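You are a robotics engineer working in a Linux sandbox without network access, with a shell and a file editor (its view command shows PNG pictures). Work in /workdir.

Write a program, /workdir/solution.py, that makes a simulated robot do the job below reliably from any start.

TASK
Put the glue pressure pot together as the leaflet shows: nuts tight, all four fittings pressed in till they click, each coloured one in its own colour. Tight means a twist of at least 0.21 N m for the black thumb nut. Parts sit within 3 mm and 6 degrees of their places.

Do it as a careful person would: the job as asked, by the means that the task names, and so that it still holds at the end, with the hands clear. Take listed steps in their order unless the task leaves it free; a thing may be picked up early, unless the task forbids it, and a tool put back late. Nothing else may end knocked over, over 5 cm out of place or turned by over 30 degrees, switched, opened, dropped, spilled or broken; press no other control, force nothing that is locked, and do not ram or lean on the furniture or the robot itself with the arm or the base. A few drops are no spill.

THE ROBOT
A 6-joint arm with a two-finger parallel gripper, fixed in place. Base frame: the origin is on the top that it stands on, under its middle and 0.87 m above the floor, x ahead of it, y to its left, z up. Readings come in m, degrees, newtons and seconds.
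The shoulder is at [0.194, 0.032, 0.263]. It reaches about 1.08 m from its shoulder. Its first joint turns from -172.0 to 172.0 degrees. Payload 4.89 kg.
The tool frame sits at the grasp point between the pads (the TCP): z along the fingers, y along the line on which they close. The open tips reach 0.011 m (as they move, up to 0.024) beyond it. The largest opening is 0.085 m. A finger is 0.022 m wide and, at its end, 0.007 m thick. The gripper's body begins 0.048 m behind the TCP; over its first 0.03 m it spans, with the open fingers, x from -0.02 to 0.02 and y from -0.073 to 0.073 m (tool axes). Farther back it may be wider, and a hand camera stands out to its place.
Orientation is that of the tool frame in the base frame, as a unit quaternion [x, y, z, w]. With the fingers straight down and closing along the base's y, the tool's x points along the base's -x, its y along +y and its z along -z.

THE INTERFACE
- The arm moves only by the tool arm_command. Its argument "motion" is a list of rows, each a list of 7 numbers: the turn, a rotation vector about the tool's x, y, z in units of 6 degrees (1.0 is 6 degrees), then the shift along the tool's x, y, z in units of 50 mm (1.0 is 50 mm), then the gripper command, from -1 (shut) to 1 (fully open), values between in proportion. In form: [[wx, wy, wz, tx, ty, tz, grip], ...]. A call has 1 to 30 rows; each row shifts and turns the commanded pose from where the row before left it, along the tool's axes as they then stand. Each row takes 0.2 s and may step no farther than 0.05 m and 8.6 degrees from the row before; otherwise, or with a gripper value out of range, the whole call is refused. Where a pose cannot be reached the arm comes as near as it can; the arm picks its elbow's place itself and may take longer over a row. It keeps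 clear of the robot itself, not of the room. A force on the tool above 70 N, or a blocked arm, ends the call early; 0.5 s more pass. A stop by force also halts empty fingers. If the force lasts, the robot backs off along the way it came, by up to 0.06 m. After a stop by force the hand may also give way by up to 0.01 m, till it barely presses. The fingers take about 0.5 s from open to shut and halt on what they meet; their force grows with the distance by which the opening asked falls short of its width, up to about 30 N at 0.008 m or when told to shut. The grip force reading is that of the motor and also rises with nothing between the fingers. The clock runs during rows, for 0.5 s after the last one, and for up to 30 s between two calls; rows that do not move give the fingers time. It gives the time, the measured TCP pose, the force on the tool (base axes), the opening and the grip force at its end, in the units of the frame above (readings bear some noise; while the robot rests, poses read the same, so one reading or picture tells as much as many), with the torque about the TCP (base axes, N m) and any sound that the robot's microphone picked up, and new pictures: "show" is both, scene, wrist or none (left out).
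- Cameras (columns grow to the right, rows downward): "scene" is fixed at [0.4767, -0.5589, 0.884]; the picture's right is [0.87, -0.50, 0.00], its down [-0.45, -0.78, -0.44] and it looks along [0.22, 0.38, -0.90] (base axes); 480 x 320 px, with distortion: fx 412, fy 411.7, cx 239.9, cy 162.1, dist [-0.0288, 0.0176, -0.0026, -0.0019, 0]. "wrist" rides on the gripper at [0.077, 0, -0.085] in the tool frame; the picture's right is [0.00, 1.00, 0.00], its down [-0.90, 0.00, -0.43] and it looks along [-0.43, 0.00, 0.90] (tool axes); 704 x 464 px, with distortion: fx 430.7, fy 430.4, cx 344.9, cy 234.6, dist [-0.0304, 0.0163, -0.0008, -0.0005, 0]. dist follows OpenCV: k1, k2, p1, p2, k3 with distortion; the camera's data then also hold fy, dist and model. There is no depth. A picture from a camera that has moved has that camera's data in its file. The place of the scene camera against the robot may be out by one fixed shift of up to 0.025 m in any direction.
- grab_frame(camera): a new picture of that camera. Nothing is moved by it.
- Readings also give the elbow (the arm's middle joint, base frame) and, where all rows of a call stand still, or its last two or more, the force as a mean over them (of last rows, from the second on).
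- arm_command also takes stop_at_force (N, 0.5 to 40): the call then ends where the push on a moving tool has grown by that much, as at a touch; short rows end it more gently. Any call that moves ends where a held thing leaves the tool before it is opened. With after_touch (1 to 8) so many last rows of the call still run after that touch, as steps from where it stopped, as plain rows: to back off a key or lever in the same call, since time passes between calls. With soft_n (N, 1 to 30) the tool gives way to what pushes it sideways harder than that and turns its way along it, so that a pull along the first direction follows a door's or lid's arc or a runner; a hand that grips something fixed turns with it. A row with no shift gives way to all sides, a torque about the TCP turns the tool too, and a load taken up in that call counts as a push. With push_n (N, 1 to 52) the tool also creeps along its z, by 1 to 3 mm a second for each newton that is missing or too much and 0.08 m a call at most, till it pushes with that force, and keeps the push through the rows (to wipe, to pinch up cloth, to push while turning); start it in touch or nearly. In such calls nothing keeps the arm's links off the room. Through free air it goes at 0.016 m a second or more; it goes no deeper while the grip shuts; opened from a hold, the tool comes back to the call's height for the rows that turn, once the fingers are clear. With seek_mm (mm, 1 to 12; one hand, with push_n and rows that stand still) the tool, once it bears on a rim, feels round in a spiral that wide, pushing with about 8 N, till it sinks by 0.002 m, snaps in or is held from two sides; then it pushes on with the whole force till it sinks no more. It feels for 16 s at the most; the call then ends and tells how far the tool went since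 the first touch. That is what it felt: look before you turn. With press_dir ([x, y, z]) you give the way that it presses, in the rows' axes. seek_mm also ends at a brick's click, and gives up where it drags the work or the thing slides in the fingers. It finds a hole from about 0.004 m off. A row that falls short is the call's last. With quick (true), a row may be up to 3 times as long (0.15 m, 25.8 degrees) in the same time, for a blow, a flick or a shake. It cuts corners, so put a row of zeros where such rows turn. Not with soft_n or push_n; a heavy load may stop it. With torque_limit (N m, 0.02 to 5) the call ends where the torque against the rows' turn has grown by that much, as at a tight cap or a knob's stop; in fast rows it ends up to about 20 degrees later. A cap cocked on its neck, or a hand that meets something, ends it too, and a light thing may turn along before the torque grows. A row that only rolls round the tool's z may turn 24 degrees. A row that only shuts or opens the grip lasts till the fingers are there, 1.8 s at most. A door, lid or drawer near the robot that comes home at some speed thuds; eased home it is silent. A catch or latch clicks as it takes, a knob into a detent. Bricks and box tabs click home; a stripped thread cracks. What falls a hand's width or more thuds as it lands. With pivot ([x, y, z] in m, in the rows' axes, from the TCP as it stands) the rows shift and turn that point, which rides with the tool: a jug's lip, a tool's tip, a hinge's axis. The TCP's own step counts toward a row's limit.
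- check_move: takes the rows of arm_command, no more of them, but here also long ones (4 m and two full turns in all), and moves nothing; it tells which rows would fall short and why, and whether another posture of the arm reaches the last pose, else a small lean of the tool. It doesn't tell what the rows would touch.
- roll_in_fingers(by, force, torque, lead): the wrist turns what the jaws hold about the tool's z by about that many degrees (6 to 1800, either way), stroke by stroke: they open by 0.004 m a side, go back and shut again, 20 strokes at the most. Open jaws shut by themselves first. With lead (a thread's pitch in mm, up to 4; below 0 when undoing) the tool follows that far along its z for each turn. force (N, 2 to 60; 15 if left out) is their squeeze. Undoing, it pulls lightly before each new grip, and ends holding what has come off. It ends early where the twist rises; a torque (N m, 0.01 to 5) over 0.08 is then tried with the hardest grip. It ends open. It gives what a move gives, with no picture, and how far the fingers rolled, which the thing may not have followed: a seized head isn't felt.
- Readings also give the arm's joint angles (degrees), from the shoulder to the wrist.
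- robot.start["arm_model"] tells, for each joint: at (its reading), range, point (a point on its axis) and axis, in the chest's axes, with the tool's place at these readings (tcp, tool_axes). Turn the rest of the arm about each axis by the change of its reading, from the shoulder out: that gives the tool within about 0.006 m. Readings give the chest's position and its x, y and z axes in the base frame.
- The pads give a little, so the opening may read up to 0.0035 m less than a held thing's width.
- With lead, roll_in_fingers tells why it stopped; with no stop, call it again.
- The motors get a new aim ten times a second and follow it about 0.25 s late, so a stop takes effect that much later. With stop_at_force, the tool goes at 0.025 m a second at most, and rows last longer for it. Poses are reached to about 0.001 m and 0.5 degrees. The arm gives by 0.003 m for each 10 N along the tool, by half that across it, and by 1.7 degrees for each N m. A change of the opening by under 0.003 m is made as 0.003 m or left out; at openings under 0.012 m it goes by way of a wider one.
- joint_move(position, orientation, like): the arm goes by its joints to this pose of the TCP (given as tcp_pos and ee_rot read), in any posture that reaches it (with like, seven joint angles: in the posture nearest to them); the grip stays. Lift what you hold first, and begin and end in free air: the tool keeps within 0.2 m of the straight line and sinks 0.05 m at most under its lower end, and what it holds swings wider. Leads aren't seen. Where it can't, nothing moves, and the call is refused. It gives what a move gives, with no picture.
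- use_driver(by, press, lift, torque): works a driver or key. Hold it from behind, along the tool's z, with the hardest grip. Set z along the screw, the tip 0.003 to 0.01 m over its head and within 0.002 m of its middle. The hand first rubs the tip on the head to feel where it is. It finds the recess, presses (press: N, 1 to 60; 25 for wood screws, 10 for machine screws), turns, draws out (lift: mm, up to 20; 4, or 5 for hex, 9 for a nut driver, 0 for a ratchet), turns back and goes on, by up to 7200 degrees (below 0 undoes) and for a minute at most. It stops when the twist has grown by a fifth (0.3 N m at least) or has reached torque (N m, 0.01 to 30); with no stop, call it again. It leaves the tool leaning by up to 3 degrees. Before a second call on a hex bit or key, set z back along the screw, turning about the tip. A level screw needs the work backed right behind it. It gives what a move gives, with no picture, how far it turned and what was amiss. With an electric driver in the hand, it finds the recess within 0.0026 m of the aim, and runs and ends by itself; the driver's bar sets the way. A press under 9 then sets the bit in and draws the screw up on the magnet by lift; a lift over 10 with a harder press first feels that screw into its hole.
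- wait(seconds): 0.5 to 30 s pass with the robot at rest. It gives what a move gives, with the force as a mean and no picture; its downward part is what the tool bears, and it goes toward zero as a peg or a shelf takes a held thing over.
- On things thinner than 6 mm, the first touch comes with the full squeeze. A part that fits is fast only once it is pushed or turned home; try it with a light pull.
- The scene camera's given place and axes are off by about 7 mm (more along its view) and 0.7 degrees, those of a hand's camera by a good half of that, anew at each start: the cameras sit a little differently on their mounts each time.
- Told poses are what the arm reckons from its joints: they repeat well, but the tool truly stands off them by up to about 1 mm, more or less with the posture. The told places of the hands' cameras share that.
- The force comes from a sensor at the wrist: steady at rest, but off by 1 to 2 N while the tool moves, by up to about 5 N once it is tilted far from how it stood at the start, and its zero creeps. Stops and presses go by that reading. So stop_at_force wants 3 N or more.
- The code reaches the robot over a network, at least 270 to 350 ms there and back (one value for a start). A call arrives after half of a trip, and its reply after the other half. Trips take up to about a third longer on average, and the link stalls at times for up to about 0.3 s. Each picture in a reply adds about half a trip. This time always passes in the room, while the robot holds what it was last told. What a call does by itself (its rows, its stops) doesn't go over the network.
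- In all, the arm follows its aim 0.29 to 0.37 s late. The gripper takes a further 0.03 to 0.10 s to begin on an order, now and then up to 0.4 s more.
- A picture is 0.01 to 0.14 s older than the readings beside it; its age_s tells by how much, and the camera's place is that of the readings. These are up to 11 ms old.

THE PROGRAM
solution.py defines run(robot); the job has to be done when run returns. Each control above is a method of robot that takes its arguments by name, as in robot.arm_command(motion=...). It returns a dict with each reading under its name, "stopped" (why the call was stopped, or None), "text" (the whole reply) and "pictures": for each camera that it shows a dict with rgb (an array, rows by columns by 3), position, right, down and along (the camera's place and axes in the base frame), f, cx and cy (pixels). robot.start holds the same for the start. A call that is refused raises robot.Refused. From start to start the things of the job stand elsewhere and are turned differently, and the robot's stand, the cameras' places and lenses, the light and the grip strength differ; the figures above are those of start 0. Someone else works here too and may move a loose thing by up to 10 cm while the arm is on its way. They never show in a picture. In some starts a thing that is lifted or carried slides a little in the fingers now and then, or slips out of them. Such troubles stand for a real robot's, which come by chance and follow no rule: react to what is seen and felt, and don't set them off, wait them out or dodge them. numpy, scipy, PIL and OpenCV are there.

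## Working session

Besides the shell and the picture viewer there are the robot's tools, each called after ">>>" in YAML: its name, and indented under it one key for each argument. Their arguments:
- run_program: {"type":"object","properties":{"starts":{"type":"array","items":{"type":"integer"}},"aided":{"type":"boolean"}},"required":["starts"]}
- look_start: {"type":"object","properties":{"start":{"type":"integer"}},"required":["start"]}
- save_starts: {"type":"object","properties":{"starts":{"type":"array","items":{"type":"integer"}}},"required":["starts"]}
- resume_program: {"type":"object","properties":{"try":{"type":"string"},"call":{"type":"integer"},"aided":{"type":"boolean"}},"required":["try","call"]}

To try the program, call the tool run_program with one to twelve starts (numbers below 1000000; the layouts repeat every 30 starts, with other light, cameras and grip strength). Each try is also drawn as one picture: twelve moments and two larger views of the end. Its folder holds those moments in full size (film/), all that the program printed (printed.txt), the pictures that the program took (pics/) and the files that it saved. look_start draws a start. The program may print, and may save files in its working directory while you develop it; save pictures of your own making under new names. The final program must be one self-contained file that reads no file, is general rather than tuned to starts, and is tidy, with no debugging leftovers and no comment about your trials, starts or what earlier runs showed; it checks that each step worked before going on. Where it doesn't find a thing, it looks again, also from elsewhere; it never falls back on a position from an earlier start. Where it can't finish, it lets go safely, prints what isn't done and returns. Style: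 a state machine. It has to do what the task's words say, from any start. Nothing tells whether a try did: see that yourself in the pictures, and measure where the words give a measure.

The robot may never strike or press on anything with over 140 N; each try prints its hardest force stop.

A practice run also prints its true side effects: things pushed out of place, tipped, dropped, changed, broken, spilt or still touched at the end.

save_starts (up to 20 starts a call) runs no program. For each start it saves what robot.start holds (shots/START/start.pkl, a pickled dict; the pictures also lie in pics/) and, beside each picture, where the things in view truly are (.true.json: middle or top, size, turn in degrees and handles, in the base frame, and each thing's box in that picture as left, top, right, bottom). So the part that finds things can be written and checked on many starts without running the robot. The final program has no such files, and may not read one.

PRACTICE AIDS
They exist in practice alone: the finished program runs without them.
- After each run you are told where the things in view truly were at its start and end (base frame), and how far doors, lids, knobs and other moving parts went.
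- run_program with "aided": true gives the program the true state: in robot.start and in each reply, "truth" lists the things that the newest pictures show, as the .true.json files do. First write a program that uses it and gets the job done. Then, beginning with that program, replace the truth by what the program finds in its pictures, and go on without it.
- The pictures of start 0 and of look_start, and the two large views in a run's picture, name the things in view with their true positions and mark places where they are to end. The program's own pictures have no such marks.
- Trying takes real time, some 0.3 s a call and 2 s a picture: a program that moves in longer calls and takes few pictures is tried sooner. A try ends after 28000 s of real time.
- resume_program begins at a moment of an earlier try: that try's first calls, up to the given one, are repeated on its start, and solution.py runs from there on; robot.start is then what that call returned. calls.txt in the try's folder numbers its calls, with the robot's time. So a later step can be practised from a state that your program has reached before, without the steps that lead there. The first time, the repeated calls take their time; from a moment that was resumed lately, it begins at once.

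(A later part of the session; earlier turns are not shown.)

```bash
cd /workdir && grep -h -B2 -A1 "^seat *lid" runs/028*/out.txt | grep -v "^grasp" | cut -c1-170; echo; awk '/^check +washer/{f=1} f' runs/028_start58/out.txt | cut -c1-170 | head -90
```

```text
aim       lid      #56 t304 c2.3 h0.81 s0.63 s0.63 h0.80 s0.59 s0.61 held err [ 0.5 -0.   0.3] tilt 0/0 yaw -1 | pot err [-0.  -0.3 -0.5] tilt 0/0 yaw -0 | yaw 18 lean 0
seat      lid      #57 t309 c0.0  at [-0.2 -0.3 -0.2] F [-0.2, 0.5, -2.3]
check     lid      #60 t316 c0.3 s0.85 miss [-0.1  0.3 -0. ] err [ 0.3 -1.   0.4] tilt 0/0 yaw -1
--
aim       lid      #49 t267 c2.6 h0.80 s0.66 s0.65 h0.81 s0.58 s0.58 held err [-0.1 -0.2 -0.5] tilt 0/0 yaw 0 | pot err [ 0.1  0.  -0.9] tilt 0/0 yaw 0 | yaw 26 lean 1
seat      lid      #50 t272 c0.0  at [-0.2  0.3  0.3] F [-0.8, 0.9, -2.6]
check     lid      #53 t280 c0.3 s0.85 miss [ 0.2 -0.1 -0. ] err [-0.4  0.1  0.1] tilt 0/0 yaw 1
--
aim       lid      #49 t264 c2.5 h0.83 s0.53 s0.63 h0.82 s0.47 s0.47 held err [0.8 0.1 0.8] tilt 0/0 yaw -0 | pot err [ 0.8  0.3 -0. ] tilt 0/0 yaw -0 | yaw 4 lean 0
seat      lid      #50 t268 c0.0  at [-0.4 -0.9  0. ] F [0.2, -0.6, -2.2]
check     lid      #53 t276 c0.3 s0.85 miss [ 0.1  0.2 -0. ] err [0.3 0.  0.9] tilt 0/0 yaw -0
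--
aim       lid      #49 t270 c2.5 h0.86 s0.45 s0.53 h0.87 s0.50 s0.55 held err [ 0.4 -0.9 -0.9] tilt 0/0 yaw 0 | pot err [-0.3  0.  -1. ] tilt 0/0 yaw 0 | yaw 3 lean 0
seat      lid      #50 t275 c0.0  at [-0.4 -0.2 -0.4] F [0.2, -0.2, -2.2]
check     lid      #53 t282 c0.3 s0.86 miss [ 0.2 -0.4 -0. ] err [-0.  -0.3 -0.3] tilt 0/0 yaw -0
--
aim       lid      #49 t270 c2.5 h0.81 s0.46 s0.56 h0.80 s0.46 s0.48 held err [-0.8  0.1  0.9] tilt 0/0 yaw 1 | pot err [ 0.5  0.9 -0.8] tilt 0/0 yaw 0 | yaw 9 lean 0
seat      lid      #50 t275 c0.0  at [0.1 0.1 0.7] F [0.3, 0.4, -2.2]
check     lid      #53 t282 c0.3 s0.83 miss [ 0.1 -0.5 -0. ] err [-0.1  0.9  0.3] tilt 0/0 yaw 1
--
aim       lid      #49 t266 c2.7 h0.79 s0.33 s0.55 h0.79 s0.45 s0.56 held err [ 0.6  1.4 -0.9] tilt 0/0 yaw 1 | pot err [-0.   1.6 -1.9] tilt 0/0 yaw 1 | yaw 23 lean 0
seat      lid      #50 t271 c0.0  at [0.2 0.5 0.6] F [-0.2, 0.5, -2.9]
check     lid      #53 t279 c0.3 s0.80 miss [-0.1 -0.3 -0. ] err [-0.   1.1 -0.5] tilt 0/0 yaw 1

check     washer   #67 t327 c0.2 s0.82 s0.82 s0.78 miss [ 0.1 -0.3  0.1] err [0.4 1.6 0.1] tilt 0/0 yaw 29
locate    washer   #69 t338 c0.6 r0.73 [ 0.628 -0.075 -0.118] err [-0.2  0.6 -0.3] tilt 0/0 yaw 44
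approach  washer   #70 t343 c1.2 s0.07 
APPROACH: the washer is not where it was
find_pot  washer   #72 t351 c0.3 s0.81 s0.81 err [ 1.5  2.4 -0.4] tilt 0/0 yaw 0 leaflet 543
locate    washer   #76 t370 c5.2 r0.06 
search    washer   #77 t380 c2.2  [ 0.637 -0.01  -0.121] err [ 1.8  3.  -3.1] tilt 0/0 yaw 42
locate    washer   #81 t400 c6.7 r0.81 [ 0.635 -0.012 -0.118] err [0.3 0.7 0.3] tilt 3/0 yaw -93
approach  washer   #82 t414 c1.3 s0.59 [ 0.635 -0.012 -0.118] err [0.2 0.6 0.2] tilt 3/0 yaw -93 stage 0 yaw -7 lean 3
grasp     washer   #85 t420 c0.0  w 21.5 grip 35
       stopped in row 8: the held thing left the tool; the commanded pose is  [0.9, 1.2, -0.4]
CARRY: the part slipped out of the fingers
find_pot  washer   #89 t431 c0.3 s0.81 s0.81 err [ 1.7  2.4 -0.2] tilt 0/0 yaw 0 leaflet 543
locate    washer   #89 t431 c0.0  
search    washer   #90 t435 c2.3  [ 0.651 -0.104 -0.121] err [ 0.5  2.7 -1.2] tilt 0/90 yaw -10
locate    washer   #94 t456 c8.5 r0.24 [ 0.651 -0.104 -0.121] err [ 0.5  2.7 -1.2] tilt 0/90 yaw -10
search    washer   #94 t456 c0.0  [ 0.793 -0.194  0.002] err [-12.5   6.9   7. ] tilt 0/0 yaw 28
locate    washer   #99 t488 c5.8 r0.00 [ 0.793 -0.194  0.002] err [-12.5   6.9   7. ] tilt 0/0 yaw 28
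search    washer   #100 t497 c2.1  [ 0.775 -0.322 -0.   ] err [ -30.4 -121.1    4.9] tilt 0/0 yaw 28
locate    washer   #105 t524 c8.3 r0.00 [ 0.775 -0.322 -0.   ] err [ -30.4 -121.1    4.9] tilt 0/0 yaw 28
search    washer   #108 t546 c4.0  [ 0.656  0.106 -0.116] err [-15.2 138.4   1.7] tilt 91/0 yaw 89
locate    washer   #112 t566 c5.4 r0.18 [ 0.656  0.106 -0.116] err [-15.2 138.4   1.7] tilt 91/0 yaw 89
search    washer   #113 t576 c2.1  [ 0.458 -0.078 -0.121] err [-193.1   28.9   -1.1] tilt 0/90 yaw -10
locate    washer   #117 t596 c3.5 r0.09 [ 0.458 -0.078 -0.121] err [-193.1   28.9   -1.1] tilt 0/90 yaw -10
search    washer   #117 t596 c0.0  [ 0.405 -0.03  -0.121] err [-245.9   77.    -1. ] tilt 0/90 yaw -10
locate    washer   #121 t620 c3.3 r0.19 [ 0.405 -0.03  -0.121] err [-245.9   77.    -1. ] tilt 0/90 yaw -10
search    washer   #122 t630 c2.2  [ 0.69  -0.236 -0.114] err [  39.2 -128.7    6.2] tilt 89/90 yaw -40
locate    washer   #126 t650 c9.1 r0.11 [ 0.69  -0.236 -0.114] err [  39.2 -128.7    6.2] tilt 89/90 yaw -40
search    washer   #127 t664 c2.3  [ 0.677 -0.19  -0.114] err [ 25.8 -83.4   6. ] tilt 90/90 yaw 35
locate    washer   #131 t685 c9.6 r0.10 [ 0.677 -0.19  -0.114] err [ 25.8 -83.4   6. ] tilt 90/90 yaw 35
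search    washer   #131 t685 c0.0  [ 0.812 -0.324 -0.123] err [   6.7 -122.9 -117.5] tilt 0/0 yaw 28
locate    washer   #136 t719 c9.2 r0.07 [ 0.812 -0.324 -0.123] err [   6.7 -122.9 -117.5] tilt 0/0 yaw 28
search    washer   #136 t719 c0.0  [ 0.979 -0.147 -0.111] err [ 173.9   53.8 -106.3] tilt 90/0 yaw -2
locate    washer   #140 t748 c3.0 r0.06 [ 0.979 -0.147 -0.111] err [ 173.9   53.8 -106.3] tilt 90/0 yaw -2
search    washer   #142 t762 c8.9  [ 0.821 -0.249 -0.11 ] err [  15.5  -48.  -105.2] tilt 75/0 yaw -151
locate    washer   #148 t805 c6.5 r0.04 [ 0.821 -0.249 -0.11 ] err [  15.5  -48.  -105.2] tilt 75/0 yaw -151
search    washer   #148 t805 c0.0  [ 0.843 -0.087 -0.113] err [  38.1  114.  -107.8] tilt 91/0 yaw -94
locate    washer   #152 t828 c6.2 r0.14 [ 0.843 -0.087 -0.113] err [  38.1  114.  -107.8] tilt 91/0 yaw -94
search    washer   #152 t828 c0.0  [ 0.944 -0.182 -0.113] err [ 139.4   19.2 -107.6] tilt 89/0 yaw 178
locate    washer   #156 t852 c5.7 r0.16 [ 0.944 -0.182 -0.113] err [ 139.4   19.2 -107.6] tilt 89/0 yaw 178
search    washer   #158 t869 c9.7  [ 0.746  0.016 -0.11 ] err [74.9 47.6  8.2] tilt 76/0 yaw -77
locate    washer   #162 t898 c4.7 r0.16 [ 0.746  0.016 -0.11 ] err [74.9 47.6  8.2] tilt 76/0 yaw -77
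search    washer   #163 t909 c8.6  [ 0.751 -0.184 -0.113] err [ -54.    16.6 -107.7] tilt 44/0 yaw -92
locate    washer   #167 t936 c6.8 r0.12 [ 0.751 -0.184 -0.113] err [ -54.    16.6 -107.7] tilt 44/0 yaw -92
search    washer   #168 t946 c8.1  [ 0.703 -0.207 -0.113] err [  51.7 -100.1    6.7] tilt 74/90 yaw -55
locate    washer   #172 t971 c6.9 r0.06 [ 0.703 -0.207 -0.113] err [  51.7 -100.1    6.7] tilt 74/90 yaw -55
search    washer   #172 t971 c0.0  [ 0.685 -0.276 -0.109] err [  34.3 -169.    10.8] tilt 75/90 yaw -10
locate    washer   #176 t994 c5.2 r0.06 [ 0.685 -0.276 -0.109] err [  34.3 -169.    10.8] tilt 75/90 yaw -10
search    washer   #179 t1029 c24.6  [ 0.75  -0.334 -0.113] err [ -54.6 -132.6 -108.5] tilt 60/0 yaw -167
locate    washer   #184 t1063 c4.1 r0.07 [ 0.75  -0.334 -0.113] err [ -54.6 -132.6 -108.5] tilt 60/0 yaw -167
search    washer   #186 t1076 c10.0  [ 1.244 -0.372 -0.12 ] err [ 438.5 -171.4 -114.8] tilt 46/0 yaw 73
locate    washer   #188 t1098 c2.2 r0.07 [ 1.244 -0.372 -0.12 ] err [ 438.5 -171.4 -114.8] tilt 46/0 yaw 73
search    washer   #188 t1098 c0.0  [ 1.346 -0.476 -0.115] err [ 540.9 -274.9 -110.1] tilt 60/0 yaw 88
locate    washer   #188 t1098 c0.2 r0.00 [ 1.346 -0.476 -0.115] err [ 540.9 -274.9 -110.1] tilt 60/0 yaw 88
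search    washer   #189 t1106 c9.1  [ 0.722 -0.203  0.002] err [-82.6  -2.5   7.1] tilt 0/0 yaw 28
locate    washer   #193 t1134 c8.1 r0.15 [ 0.722 -0.203  0.002] err [-82.6  -2.5   7.1] tilt 0/0 yaw 28
search    washer   #194 t1146 c8.6  [ 0.81  -0.058 -0.114] err [138.8 -26.4   3.7] tilt 46/0 yaw 89
locate    washer   #198 t1173 c5.6 r0.14 [ 0.81  -0.058 -0.114] err [138.8 -26.4   3.7] tilt 46/0 yaw 89
search    washer   #200 t1196 c15.0  [ 0.721 -0.289  0.   ] err [-83.9 -87.6   5. ] tilt 0/0 yaw 28
locate    washer   #203 t1218 c4.6 r0.25 [ 0.721 -0.289  0.   ] err [-83.9 -87.6   5. ] tilt 0/0 yaw 28
search    washer   #204 t1228 c8.3  
SEARCH: the washer is nowhere to be seen
find_pot  washer   #206 t1242 c0.3 s0.80 s0.80 err [1.6 2.5 0.1] tilt 0/0 yaw 0 leaflet 543
locate    washer   #206 t1242 c0.0  
search    washer   #207 t1247 c2.5  [ 1.143 -0.465 -0.113] err [ 337.8 -263.8 -108.1] tilt 91/0 yaw 42
locate    washer   #210 t1263 c2.7 r0.08 [ 1.143 -0.465 -0.113] err [ 337.8 -263.8 -108.1] tilt 91/0 yaw 42
search    washer   #213 t1282 c7.3  [ 0.651 -0.105 -0.12 ] err [-0.4  1.8  0.1] tilt 0/90 yaw -10
locate    washer   #217 t1302 c7.7 r0.27 [ 0.651 -0.105 -0.12 ] err [-0.4  1.8  0.1] tilt 0/90 yaw -10
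search    washer   #217 t1302 c0.0  [ 0.682 -0.234 -0.003] err [-122.7  -32.8    2.4] tilt 0/0 yaw 28
locate    washer   #222 t1331 c8.3 r0.00 [ 0.682 -0.234 -0.003] err [-122.7  -32.8    2.4] tilt 0/0 yaw 28
search    washer   #222 t1331 c0.0  [ 1.048  0.136 -0.119] err [376.8 167.9  -1.1] tilt 90/0 yaw 119
locate    washer   #223 t1345 c0.9 r0.00 [ 1.048  0.136 -0.119] err [376.8 167.9  -1.1] tilt 90/0 yaw 119
search    washer   #223 t1345 c0.0  [ 0.775 -0.322  0.   ] err [ -30.1 -120.5    5.3] tilt 0/0 yaw 28
locate    washer   #228 t1373 c11.2 r0.20 [ 0.775 -0.322  0.   ] err [ -30.1 -120.5    5.3] tilt 0/0 yaw 28
search    washer   #229 t1390 c2.2  [ 0.709 -0.289 -0.003] err [-96.  -88.1   1.7] tilt 0/0 yaw 28
locate    washer   #234 t1417 c7.2 r0.18 [ 0.709 -0.289 -0.003] err [-96.  -88.1   1.7] tilt 0/0 yaw 28
search    washer   #234 t1417 c0.0  [ 0.707 -0.221 -0.004] err [-98.1 -20.    0.7] tilt 0/0 yaw 28
locate    washer   #238 t1443 c6.9 r0.00 [ 0.707 -0.221 -0.004] err [-98.1 -20.    0.7] tilt 0/0 yaw 28
search    washer   #241 t1471 c13.8  [ 0.821 -0.248 -0.11 ] err [  15.8  -46.8 -105.2] tilt 74/0 yaw -152
locate    washer   #245 t1496 c5.9 r0.12 [ 0.821 -0.248 -0.11 ] err [  15.8  -46.8 -105.2] tilt 74/0 yaw -152
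search    washer   #245 t1496 c0.0  [ 0.945 -0.18  -0.114] err [ 139.7   20.9 -109.3] tilt 90/0 yaw -2
locate    washer   #249 t1518 c5.5 r0.17 [ 0.945 -0.18  -0.114] err [ 139.7   20.9 -109.3] tilt 90/0 yaw -2
search    washer   #252 t1549 c19.5  [ 0.737 -0.186 -0.115] err [ 86.2 -78.6   4.7] tilt 44/90 yaw -131
locate    washer   #256 t1576 c8.7 r0.10 [ 0.737 -0.186 -0.115] err [ 86.2 -78.6   4.7] tilt 44/90 yaw -131
search    washer   #257 t1588 c8.5  [ 0.686 -0.277 -0.109] err [  34.7 -169.6   10.8] tilt 75/90 yaw -10
locate    washer   #261 t1613 c1.9 r0.00 [ 0.686 -0.277 -0.109] err [  34.7 -169.6   10.8] tilt 75/90 yaw -10
search    washer   #265 t1660 c34.0  [ 1.239 -0.372 -0.118] err [ 433.9 -171.2 -113.2] tilt 44/0 yaw 88
locate    washer   #267 t1678 c1.8 r0.17 [ 1.239 -0.372 -0.118] err [ 433.9 -171.2 -113.2] tilt 44/0 yaw 88
search    washer   #268 t1684 c7.7  [ 0.767 -0.19  -0.112] err [ -37.7   11.4 -107.2] tilt 89/0 yaw -77
locate    washer   #272 t1711 c6.9 r0.11 [ 0.767 -0.19  -0.112] err [ -37.7   11.4 -107.2] tilt 89/0 yaw -77
```

View /workdir/runs/028_start58/film.png

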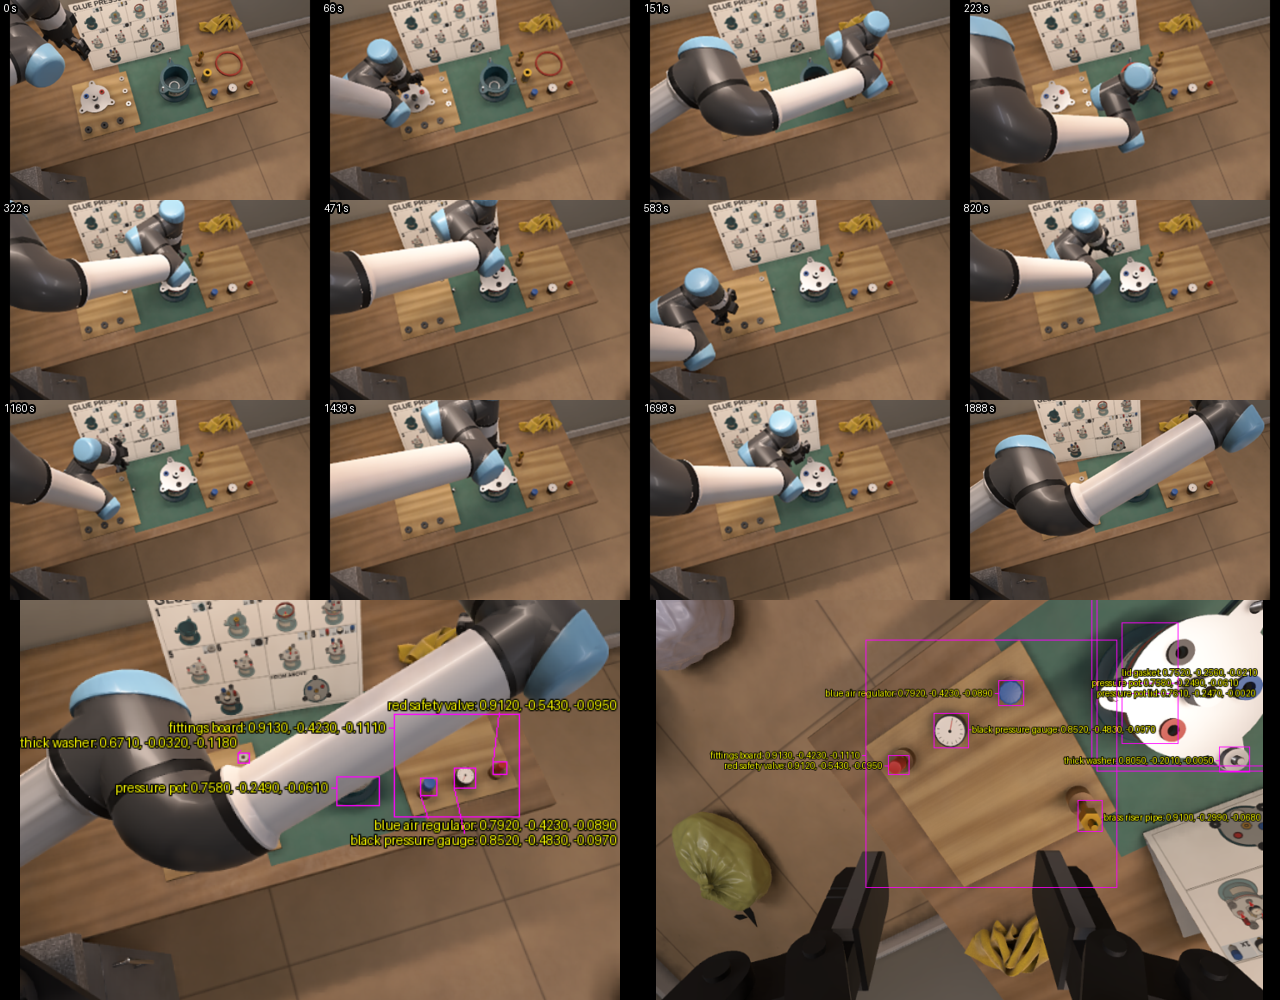

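```bash
cd /workdir && ls && ls src bak && wc -l src/*.py && cp -r src bak/src_028 && tail -60 runs/028_start58/out.txt
```

```text
ba2.py
ba_gen.py
ba_lid.py
bak
base.py
body.py
calls.py
chk.py
data.py
drops.py
ed.py
ev.sh
fing.py
fm.py
fv.py
hand.py
kin.py
last.sh
mk.sh
mm.py
mont.py
moves.py
old
pics
runs
rv.py
seg.sh
shots
show.py
slides.py
slips.py
sm.sh
solution.py
src
start0
t2.py
t3.py
t4.py
t5.py
t_aim.py
t_body.py
t_cal.py
t_col.py
t_col2.py
t_cover.py
t_dim.py
t_false.py
t_find.py
t_g40.py
t_gap.py
t_hand.py
t_hand2.py
t_home.py
t_l54.py
t_label.py
t_leaf.py
t_lidaim.py
t_loc.py
t_needle.py
t_one.py
t_plan.py
t_potlid.py
t_rock.py
t_spin.py
t_spin2.py
t_stock.py
t_str.py
t_tight.py
t_tight2.py
t_wb.py
t_wb2.py
tmp
tv.py
vis.py
bak:
src_018
src_019
src_021
src_023
src_024
src_024a
src_027

src:
a_geometry.py
b_hand.py
c_shapes.py
d_vision.py
e_arm.py
f_bench.py
g_job.py
z_debug.py
  130 src/a_geometry.py
   54 src/b_hand.py
  223 src/c_shapes.py
  365 src/d_vision.py
  160 src/e_arm.py
  273 src/f_bench.py
  568 src/g_job.py
  106 src/z_debug.py
 1879 total
find_pot  washer   #206 t1242 c0.3 s0.80 s0.80 err [1.6 2.5 0.1] tilt 0/0 yaw 0 leaflet 543
locate    washer   #206 t1242 c0.0  
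search    washer   #207 t1247 c2.5  [ 1.143 -0.465 -0.113] err [ 337.8 -263.8 -108.1] tilt 91/0 yaw 42
locate    washer   #210 t1263 c2.7 r0.08 [ 1.143 -0.465 -0.113] err [ 337.8 -263.8 -108.1] tilt 91/0 yaw 42
search    washer   #213 t1282 c7.3  [ 0.651 -0.105 -0.12 ] err [-0.4  1.8  0.1] tilt 0/90 yaw -10
locate    washer   #217 t1302 c7.7 r0.27 [ 0.651 -0.105 -0.12 ] err [-0.4  1.8  0.1] tilt 0/90 yaw -10
search    washer   #217 t1302 c0.0  [ 0.682 -0.234 -0.003] err [-122.7  -32.8    2.4] tilt 0/0 yaw 28
locate    washer   #222 t1331 c8.3 r0.00 [ 0.682 -0.234 -0.003] err [-122.7  -32.8    2.4] tilt 0/0 yaw 28
search    washer   #222 t1331 c0.0  [ 1.048  0.136 -0.119] err [376.8 167.9  -1.1] tilt 90/0 yaw 119
locate    washer   #223 t1345 c0.9 r0.00 [ 1.048  0.136 -0.119] err [376.8 167.9  -1.1] tilt 90/0 yaw 119
search    washer   #223 t1345 c0.0  [ 0.775 -0.322  0.   ] err [ -30.1 -120.5    5.3] tilt 0/0 yaw 28
locate    washer   #228 t1373 c11.2 r0.20 [ 0.775 -0.322  0.   ] err [ -30.1 -120.5    5.3] tilt 0/0 yaw 28
search    washer   #229 t1390 c2.2  [ 0.709 -0.289 -0.003] err [-96.  -88.1   1.7] tilt 0/0 yaw 28
locate    washer   #234 t1417 c7.2 r0.18 [ 0.709 -0.289 -0.003] err [-96.  -88.1   1.7] tilt 0/0 yaw 28
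search    washer   #234 t1417 c0.0  [ 0.707 -0.221 -0.004] err [-98.1 -20.    0.7] tilt 0/0 yaw 28
locate    washer   #238 t1443 c6.9 r0.00 [ 0.707 -0.221 -0.004] err [-98.1 -20.    0.7] tilt 0/0 yaw 28
search    washer   #241 t1471 c13.8  [ 0.821 -0.248 -0.11 ] err [  15.8  -46.8 -105.2] tilt 74/0 yaw -152
locate    washer   #245 t1496 c5.9 r0.12 [ 0.821 -0.248 -0.11 ] err [  15.8  -46.8 -105.2] tilt 74/0 yaw -152
search    washer   #245 t1496 c0.0  [ 0.945 -0.18  -0.114] err [ 139.7   20.9 -109.3] tilt 90/0 yaw -2
locate    washer   #249 t1518 c5.5 r0.17 [ 0.945 -0.18  -0.114] err [ 139.7   20.9 -109.3] tilt 90/0 yaw -2
search    washer   #252 t1549 c19.5  [ 0.737 -0.186 -0.115] err [ 86.2 -78.6   4.7] tilt 44/90 yaw -131
locate    washer   #256 t1576 c8.7 r0.10 [ 0.737 -0.186 -0.115] err [ 86.2 -78.6   4.7] tilt 44/90 yaw -131
search    washer   #257 t1588 c8.5  [ 0.686 -0.277 -0.109] err [  34.7 -169.6   10.8] tilt 75/90 yaw -10
locate    washer   #261 t1613 c1.9 r0.00 [ 0.686 -0.277 -0.109] err [  34.7 -169.6   10.8] tilt 75/90 yaw -10
search    washer   #265 t1660 c34.0  [ 1.239 -0.372 -0.118] err [ 433.9 -171.2 -113.2] tilt 44/0 yaw 88
locate    washer   #267 t1678 c1.8 r0.17 [ 1.239 -0.372 -0.118] err [ 433.9 -171.2 -113.2] tilt 44/0 yaw 88
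search    washer   #268 t1684 c7.7  [ 0.767 -0.19  -0.112] err [ -37.7   11.4 -107.2] tilt 89/0 yaw -77
locate    washer   #272 t1711 c6.9 r0.11 [ 0.767 -0.19  -0.112] err [ -37.7   11.4 -107.2] tilt 89/0 yaw -77
search    washer   #272 t1711 c0.0  [ 0.79   0.31  -0.113] err [118.6 341.9   4.6] tilt 91/0 yaw 14
locate    washer   #276 t1735 c0.8 r0.00 [ 0.79   0.31  -0.113] err [118.6 341.9   4.6] tilt 91/0 yaw 14
search    washer   #276 t1735 c0.0  [ 0.722 -0.202  0.002] err [-82.8  -1.3   6.8] tilt 0/0 yaw 28
locate    washer   #281 t1758 c5.4 r0.16 [ 0.722 -0.202  0.002] err [-82.8  -1.3   6.8] tilt 0/0 yaw 28
search    washer   #284 t1793 c23.6  [ 0.702 -0.147 -0.124] err [ 51.2 -40.2  -4.4] tilt 0/90 yaw -10
locate    washer   #288 t1820 c8.2 r0.05 [ 0.702 -0.147 -0.124] err [ 51.2 -40.2  -4.4] tilt 0/90 yaw -10
search    washer   #288 t1820 c0.0  [ 0.539 -0.821 -0.118] err [-266.  -619.7 -112.7] tilt 45/0 yaw -152
locate    washer   #293 t1849 c2.5 r0.06 [ 0.539 -0.821 -0.118] err [-266.  -619.7 -112.7] tilt 45/0 yaw -152
search    washer   #294 t1858 c8.5  
SEARCH: the washer is nowhere to be seen
give_up   washer   #294 t1858 c0.0  
finish    washer   #296 t1869 c0.0  
FINISH: the arm did not get where it was going
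give_up   washer   #296 t1869 c0.0  
finish    washer   #298 t1872 c0.0  
FINISH: the arm did not get where it was going
give_up   washer   #298 t1872 c0.0  
finish    washer   #300 t1875 c0.0  
FINISH: the arm did not get where it was going
give_up   washer   #300 t1875 c0.0  
finish    washer   #302 t1878 c0.0  
FINISH: the arm did not get where it was going
give_up   washer   #302 t1878 c0.0  
finish    washer   #304 t1881 c0.0  
FINISH: the arm did not get where it was going
give_up   washer   #304 t1881 c0.0  
finish    washer   #306 t1884 c0.0  
FINISH: the arm did not get where it was going
give_up   washer   #306 t1884 c0.0  
finish    washer   #308 t1886 c0.0  
FINISH: the arm did not get where it was going
Not done: fit the washer, fit the washer, fit the thumb nut, fit the thumb nut, fit the thumb nut, fit the riser pipe, fit the blue regulator, fit the black gauge, fit the red valve, tighten the nuts.
```

```bash
cd /workdir && cat src/a_geometry.py src/b_*.py
```

```text
"""Puts the glue pressure pot together as its leaflet shows.

The wrist camera finds the parts by laying their outlines on its pictures. A state machine (Job) takes each
part through locate, approach, grasp, carry, seat, fasten and check, and goes back where a check fails.
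"""
import itertools
import math
from collections import Counter
from contextlib import suppress
from dataclasses import dataclass
from enum import Enum
from functools import cached_property, lru_cache

import cv2
import numpy as np
from scipy.spatial.transform import Rotation

MM = 1e-3
DEG = math.pi / 180
UP = np.array([0.0, 0.0, 1.0])
FLIP = np.diag([-1.0, 1.0, -1.0])


# ---------------------------------------------------------------- geometry

def turn(vector):
    return cv2.Rodrigues(np.asarray(vector, float))[0]


def turn_of(rot):
    return Rotation.from_matrix(rot).as_rotvec()


def about_z(degrees):
    c, s = math.cos(degrees * DEG), math.sin(degrees * DEG)
    return np.array([[c, -s, 0], [s, c, 0], [0, 0, 1]])


def heading(degrees):
    return about_z(degrees)[:, 0]


def bearing_of(vector):
    return math.atan2(vector[1], vector[0]) / DEG


def wrap(angle, period=360.0):
    return (angle + period / 2) % period - period / 2


def length(vector):
    return float(np.linalg.norm(vector))


def unit(vectors):
    return vectors / (np.linalg.norm(vectors, axis=-1, keepdims=True) + 1e-12)


def align(a, b):
    """The rotation vector that takes direction a to direction b."""
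    axis = np.cross(a, b)
    if length(axis) < 1e-9:
        return np.zeros(3) if a @ b > 0 else math.pi * unit(np.cross(a, [1.0, 0.1, 0.0]))
    return unit(axis) * math.atan2(length(axis), a @ b)


def hand(yaw, lean=0.0):
    """Fingers down, the camera behind them as seen along yaw; lean tips them forward."""
    return about_z(yaw) @ turn([0, -lean * DEG, 0]) @ FLIP


def split(rot):
    """A tool orientation as its yaw and the rotation vector of its lean."""
    lean = align(-UP, rot[:, 2])
    return bearing_of((turn(-lean) @ rot @ FLIP)[:, 0]), lean


def slant(rot):
    """How many degrees the fingers point away from straight down."""
    return length(split(rot)[1]) / DEG


def disc(radius, step):
    """Level offsets on a square grid, out to a radius."""
    line = np.arange(-(radius // step), radius // step + 1) * step
    grid = np.stack(np.meshgrid(line, line, [0.0]), -1).reshape(-1, 3)
    return grid[np.linalg.norm(grid, axis=1) <= radius + 1e-9]


class Pose:
    def __init__(self, pos=(0, 0, 0), rot=np.eye(3)):
        self.pos, self.rot = np.array(pos, float), rot

    def __matmul__(self, other):
        return Pose(self(other.pos), self.rot @ other.rot)

    def __call__(self, points):
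        return np.asarray(points) @ self.rot.T + self.pos

    def __add__(self, shift):
        return Pose(self.pos + shift, self.rot)

    def spun(self, degrees):
        return Pose(self.pos, self.rot @ about_z(degrees))

    def turned(self, vector, about):
        rot = turn(vector)
        return Pose(about + rot @ (self.pos - about), rot @ self.rot)

    @property
    def inverse(self):
        return Pose(-self.rot.T @ self.pos, self.rot.T)

    @property
    def level(self):
        return Pose(self.pos, about_z(self.yaw))

    @property
    def axis(self):
        return self.rot[:, 2]

    @property
    def tilt(self):
        return math.acos(np.clip(self.rot[2, 2], -1, 1)) / DEG

    @property
    def yaw(self):
        return bearing_of((turn(align(self.axis, UP)) @ self.rot)[:, 0])


# ---------------------------------------------------------------- the hand's own shape

WIDEST = 85 * MM
CAMERA = np.array([77, 0, -85]) * MM
SIGHT = np.array([-0.43, 0, 0.903])
BODY = [(-20, 20, -73, 73, -78, -48, 12), (-42, 42, -45, 45, -200, -78, 20),
        (-55, -42, -20, 20, -120, -80, 12), (42, 96, -23, 23, -112, -68, 12)]


def tip(width):
    """How far the finger tips reach beyond the TCP."""
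    return float(np.interp(width / MM, [17, 30, 42, 64, 85], [24, 23.4, 22, 18, 11])) * MM


def finger_boxes(width):
    """Boxes (x, x, y, y, z, z, point spacing) in mm round the fingers, in the tool frame."""
    half, end = width / MM / 2, tip(width) / MM
    sections = ((11, 7, end - 10, end, 4), (11, 13, -20, end - 10, 7), (18, 35, -48, -20, 12))
    return [(-x, x, *sorted((side * half, side * (half + out))), back, front, pitch)
            for side in (-1, 1) for x, out, back, front, pitch in sections]


@lru_cache(None)
def hand_points(width):
    """Points all over the hand at this opening, in the tool frame."""
    shells = []
    for *limits, pitch in BODY + finger_boxes(width):
        limits = np.reshape(limits, (3, 2))
        lines = [np.linspace(low, high, max(2, round((high - low) / pitch) + 1)) for low, high in limits]
        grid = np.stack(np.meshgrid(*lines), -1).reshape(-1, 3)
        shells.append(grid[(grid[:, :, None] == limits).any(axis=(1, 2))])
    return np.concatenate(shells) * MM


def clearance(points, tubes):
    """The least gap, up to 20 mm, between points and upright tubes (rows of x, y, bore, radius, bottom, top)."""
    middle = points[:, :2].mean(0)
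    spread = np.linalg.norm(points[:, :2] - middle, axis=1).max()
    near = np.linalg.norm(tubes[:, :2] - middle, axis=1) - tubes[:, 3] < spread + 20 * MM
    x, y, bore, radius, bottom, top = tubes[near & (tubes[:, 5] > points[:, 2].min() - 20 * MM)].T
    points = points[points[:, 2] < top.max(initial=-9) + 20 * MM]
    radial = np.hypot(points[:, :1] - x, points[:, 1:2] - y)
    aside = np.maximum(radial - radius, np.where(bore > 0, bore - radial, -9))
    beyond = np.maximum(points[:, 2:] - top, bottom - points[:, 2:])
    gaps = np.hypot(aside.clip(0), beyond.clip(0)) + np.maximum(aside, beyond).clip(None, 0)
    return gaps.min(initial=20 * MM)


def headroom(points, tubes):
    """How far the points have to be raised to pass over the tubes with room to spare."""
    aside = np.hypot(points[:, :1] - tubes[:, 0], points[:, 1:2] - tubes[:, 1]) - tubes[:, 3] - 15 * MM
    return max(0.0, (tubes[:, 5] + 20 * MM - 3 * aside.clip(0) - points[:, 2:]).max())
```

```bash
cd /workdir && cat src/c_shapes.py
```

```text
# ---------------------------------------------------------------- shapes of the parts

@dataclass(frozen=True)
class Tube:
    """A piece of a part, in mm, parallel to the part's axis and `out` away from it toward `at`."""
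    radius: float
    bottom: float
    top: float
    colour: str = None
    bore: float = 0.0
    out: float = 0.0
    at: float = 0.0
    corners: int = 0        # a hexagon or a fluted knob, with its corners at `peak`
    peak: float = 0.0
    fillets: tuple = (0, 0)
    face: str = None        # the colour of the top, where the wall only mirrors what is near
    filler: bool = False    # takes up room, but has no edge of its own

    def rim(self, radius, shares):
        """Points at these shares of the way round, and the outward directions there."""
        spokes = lambda share: np.c_[np.sin(share * 2 * math.pi), np.cos(share * 2 * math.pi), 0 * share]
        points, outward = spokes(shares) * radius, spokes(shares)
        if self.corners and radius == self.radius:
            side, along = np.divmod(shares * 2 * self.corners, 1)
            a, b = (spokes(k / 2 / self.corners) * np.where(k % 2, radius, self.peak)[:, None]
                    for k in (side, side + 1))
            points, outward = a + (b - a) * along[:, None], unit(np.cross(UP, b - a))
        return heading(self.at) * self.out + points, outward


def spaced(span, pitch, least):
    count = max(least, round(span / pitch))
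    return (np.arange(count) + 0.5) / count


class Shape:
    """A part's outline and coloured skin, as a camera would see them."""

    def __init__(self, *tubes):
        self.tubes = tubes
        self.table = MM * np.array([[*heading(t.at)[:2] * t.out, t.bore, t.radius, t.bottom, t.top] for t in tubes])
        self.height = self.table[:, 5].max()
        self.middle = UP * self.height / 2
        self.radius = max(t.out + max(t.radius, t.peak) for t in tubes) * MM
        self.pitch = max(1.5, self.radius / MM / 16)
        self.rims = np.concatenate([rows for tube in tubes if not tube.filler for rows in self.trace(tube)])
        self.skin = np.concatenate([self.paint(tube) for tube in tubes])
        self.hull = MM * np.concatenate([t.rim(t.radius, spaced(t.radius, 1.2, 12))[0] + UP * z
                                         for t in tubes for z in (t.bottom, t.top)])

    @cached_property
    def bulk(self):
        """Points spread evenly through the shape."""
        points = np.random.default_rng(0).uniform(self.hull.min(0), self.hull.max(0), (3000, 3))
        return points[self.contains(points)]

    def trace(self, tube):
        """Rows of point, outward direction, way of the face and fillet along a tube's open rims."""
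        for z, way, fillet in zip((tube.bottom, tube.top), (-1, 1), tube.fillets):
            for radius, side in ((tube.radius, 1), (tube.bore, -1))[:2 if tube.bore else 1]:
                points, outward = tube.rim(radius, spaced(radius * 6, self.pitch, 12) if side < 0 or not tube.corners
                                           else spaced(0, 1, 48))
                points, outward = (points + UP * z) * MM, outward * side
                rows = np.c_[points, outward, np.tile([way, fillet * MM], (len(points), 1))]
                yield rows[~self.contains(points + 0.2 * MM * (outward - way * UP))]

    def paint(self, tube):
        """Rows of point, outward direction and colour number on a tube's faces and wall."""
        rows, pitch = [], 2.5 * self.pitch
        for z, way, colour in ((tube.bottom, -1, tube.colour), (tube.top, 1, tube.face or tube.colour)):
            for share in spaced(tube.radius - tube.bore, pitch, 1) if colour else ():
                radius = tube.bore + (tube.radius - tube.bore) * share
                points = tube.rim(radius, spaced(radius * 6, pitch, 6))[0] + UP * z
                rows += [[*p * MM, 0, 0, way, COLOURS.index(colour)] for p in points]
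        for share in spaced(tube.top - tube.bottom, pitch, 1) if tube.colour and not tube.face == tube.colour else ():
            points, out = tube.rim(tube.radius, spaced(tube.radius * 6, pitch, 8))
            points += UP * (tube.bottom + (tube.top - tube.bottom) * share)
            rows += [[*p * MM, *o, COLOURS.index(tube.colour)] for p, o in zip(points, out)]
        return np.array(rows).reshape(-1, 7)

    def contains(self, points):
        x, y, bore, radius, bottom, top = self.table.T
        radial, z = np.hypot(points[:, :1] - x, points[:, 1:2] - y), points[:, 2:]
        return ((radial >= bore) & (radial < radius) & (z > bottom) & (z < top)).any(axis=1)

    def hides(self, points, eye):
        """Which of the points lie behind the shape, seen from the eye (both in its own frame)."""
        x, y, bore, radius, bottom, top = self.table.T
        ray = unit(eye - points) + 1e-9
        dx, dy, flat = points[:, :1] - x, points[:, 1:2] - y, (ray[:, :2] ** 2).sum(1, keepdims=True)
        middle = -(dx * ray[:, :1] + dy * ray[:, 1:2]) / flat
        miss = dx ** 2 + dy ** 2 - middle ** 2 * flat
        outer, inner = (np.sqrt(np.maximum(r ** 2 - miss, 0) / flat) for r in (radius - 0.1 * MM, bore + 0.1 * MM))
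        ends = np.stack([bottom + 0.1 * MM - points[:, 2:], top - 0.1 * MM - points[:, 2:]]) / ray[:, 2:]
        enter = np.maximum(np.maximum(ends.min(0), middle - outer), 0)
        leave = np.minimum(ends.max(0), middle + outer)
        return ((enter < leave) & ((enter < middle - inner) | (leave > middle + inner))).any(axis=1)

    def outline(self, eye):
        """Rows of point and direction along the edges that show."""
        rims = self.rims[~self.hides(self.rims[:, :3], eye)]
        points, outward, facing, fillet = rims[:, :3], rims[:, 3:6], rims[:, 6:7] * UP, rims[:, 7:]
        along, sight = np.cross(UP, outward), eye - points
        grazed = unit(np.cross(along, sight))
        grazed *= np.sign((grazed * (outward + facing)).sum(1, keepdims=True))
        shows = (fillet[:, 0] == 0) | ((sight * outward).sum(1) * (sight * facing).sum(1) < 0)
        walls = []
        for tube in self.tubes:
            to_eye = eye / MM - heading(tube.at) * tube.out
            if tube.filler or length(to_eye[:2]) < tube.radius:
                continue
            grazing = 90 - bearing_of(to_eye) + np.array([-1, 1]) * math.acos(tube.radius / length(to_eye[:2])) / DEG
            shares = np.round(grazing / 360 * tube.corners) / tube.corners if tube.corners else grazing / 360
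            feet = tube.rim(tube.radius, np.arange(6) / 6 if tube.corners == 6 else shares % 1)[0]
            low, high = tube.bottom + tube.fillets[0], tube.top - tube.fillets[1]
            walls += [[x * MM, y * MM, (low + (high - low) * share) * MM, 0, 0, 1]
                      for x, y, _ in feet for share in spaced(high - low, 1.5 * self.pitch, 1)]
        walls = np.reshape(walls, (-1, 6))
        return np.r_[np.c_[points + fillet * (grazed - outward - facing), along][shows],
                     walls[~self.hides(walls[:, :3], eye)]]

    def surface(self, eye):
        rows = self.skin[(unit(eye - self.skin[:, :3]) * self.skin[:, 3:6]).sum(1) > 0.25]
        return rows[~self.hides(rows[:, :3], eye)]


STUDS = (90, 210, 330)
STUD_CIRCLE = 76
PORTS = {'red': 30, 'blue': 150, 'dark': 270}
PORT_CIRCLE = 40
LABEL = 270
NEEDLE = 225
THREAD = 1.25
LEAFLET_HEIGHT = 0.27


def lugs(radius, bottom, top, **more):
    return [tube for at in STUDS for tube in (
        Tube(radius, bottom, top, out=STUD_CIRCLE, at=at, **more),
        Tube(7, bottom, top, out=63, at=at, filler=True),
        *(Tube(8, bottom, top, out=out, at=at + side * swing, filler=True)
          for side in (-1, 1) for out, swing in ((63, 9), (73, 9.8))))]


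COLOURS = ('red', 'blue', 'yellow', 'teal', 'steel', 'dark', 'mesh')
STEM = Tube(4.75, 0, 13, 'yellow', fillets=(1.5, 0))
HOLDER = Shape(Tube(16, -3, 11, bore=6))


@dataclass(frozen=True, eq=False)
class Kind:
    """A sort of part: what it looks like, how it can lie and where it is held. Lengths are in mm."""
    name: str
    shape: Shape
    colour: str             # it is spotted by a patch of this colour,
    patch: tuple            # at this place on it
    size: float             # and of this radius
    sure: float             # the rating from which on a picture is taken to show it
    plain: float = 0.26     # the share of its outline that has to show where it is expected
    period: float = 0       # the degrees after which it looks the same again; 0 if it is round
    rests: tuple = (0,)     # the tilts at which it can lie still
    width: float = 0        # it is held where it is this wide,
    hold: float = 0         # at this height
    aside: float = 0        # and this far from its axis,
    reach: float = 0        # with the finger tips this far beyond
    holder: Shape = None    # what it stands in at first

    @property
    def tilts(self):
        """The tilts that it may have if it leans on something."""
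        return sorted({*self.rests, *(tilt for tilt in range(0, max(self.rests), 15)
                                      if min(abs(np.subtract(self.rests, tilt))) > 8)})

    def span(self, grip):
        """How far it keeps the pads apart, held at this pose in the tool frame: across, or end to end."""
        return self.shape.height if abs(grip.axis[1]) > 0.7 else self.width * MM

    def spread(self, grip):
        """The opening to come down over it with."""
        return min(self.span(grip) + 14 * MM, WIDEST)

    def loosened(self, grip):
        """The opening to let go of it with."""
        return min(self.span(grip) + 8 * MM, WIDEST)


POT = Kind('pot', Shape(
    Tube(69.8, 0, 6, 'teal'), Tube(54.5, 6, 14, filler=True), Tube(54.5, 14, 110, 'teal', bore=50.1),
    Tube(23.1, 14, 20, 'steel', bore=18.9), Tube(63.9, 99, 105, 'teal', bore=54.4), *lugs(12.3, 99, 105, colour='teal'),
    *(Tube(3.9, 105, 136.4, face='steel', out=STUD_CIRCLE, at=at) for at in STUDS)),
    'teal', (0, 0, 90), 50, sure=0.25, period=120)
STRAINER = Kind('strainer', Shape(
    Tube(18, 0, 10, 'yellow', fillets=(3.5, 0)), Tube(17.1, 10, 66, 'mesh'), Tube(18, 66, 76, 'yellow', bore=8.8)),
    'yellow', (0, 0, 73), 18, sure=0.35, rests=(0, 90, 180), width=35, hold=68, reach=7)
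GASKET = Kind('gasket', Shape(Tube(63.5, 0, 8, 'red', bore=55.2)),
              'red', (0, 0, 6), 63, sure=0.25, rests=(0, 15, 30, 45, 60), width=8.3, hold=4, aside=59.3, reach=2)
LID = Kind('lid', Shape(
    Tube(63.8, 0, 8), Tube(13, 8, 30, bore=5.2), *lugs(12.4, 0, 8, bore=4.75, face='steel'),
    *(Tube(10.9, 8, 14, colour, bore=5.2, out=PORT_CIRCLE, at=at) for colour, at in PORTS.items())),
    'blue', (*heading(PORTS['blue'])[:2] * PORT_CIRCLE, 14), 11, sure=0.25, plain=0.52, period=360,
    width=26, hold=22, reach=8)
WASHER = Kind('washer', Shape(Tube(11, 0, 8, 'steel', bore=4.4, face='steel')),
              'steel', (0, 0, 6), 11, sure=0.28, rests=(0, 90), width=22, hold=4.5, reach=2.5)
NUT = Kind('thumb nut', Shape(
    Tube(8.3, 0, 6, 'dark', bore=4.05), Tube(13.85, 6, 17, 'dark', bore=4.05, corners=12, peak=14.9)),
    'dark', (0, 0, 12), 14, sure=0.38, period=30, rests=(0, 44, 90, 180), width=29, hold=11.5, reach=6)
RISER = Kind('riser pipe', Shape(
    Tube(4.85, 0, 71.2), Tube(10.4, 71.2, 89.2, 'yellow', corners=6, peak=12),
    Tube(3.9, 89.2, 107, 'yellow', fillets=(0, 1.5))),
    'yellow', (0, 0, 85), 12, sure=0.3, period=60, rests=(0, 86), width=21, hold=80, reach=4,
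    holder=Shape(Tube(16, 0, 30, bore=6)))
REGULATOR = Kind('blue regulator', Shape(
    STEM, Tube(11.9, 13, 35.4), Tube(12.5, 35.4, 59, 'blue', corners=12, peak=13.1, fillets=(1.8, 2))),
    'blue', (0, 0, 50), 13, sure=0.3, period=30, rests=(0, 88, 180), width=26, hold=47, reach=9, holder=HOLDER)
GAUGE = Kind('black gauge', Shape(
    STEM, Tube(8, 13, 23.6, 'yellow', corners=6, peak=9.2), Tube(19.9, 23.6, 42.7, 'dark', fillets=(1.2, 1.2)),
    Tube(18.1, 42.7, 43, face='steel')),
    'steel', (0, 0, 40), 18, sure=0.42, rests=(0, 57, 90, 180), width=40, hold=33, reach=8, holder=HOLDER)
VALVE = Kind('red valve', Shape(
    STEM, Tube(8.66, 13, 22.8, 'yellow', corners=6, peak=10), Tube(8.85, 22.8, 47, 'red', fillets=(0, 2.5))),
    'red', (0, 0, 36), 10, sure=0.28, period=60, rests=(0, 91, 180), width=18, hold=35, reach=9, holder=HOLDER)
```

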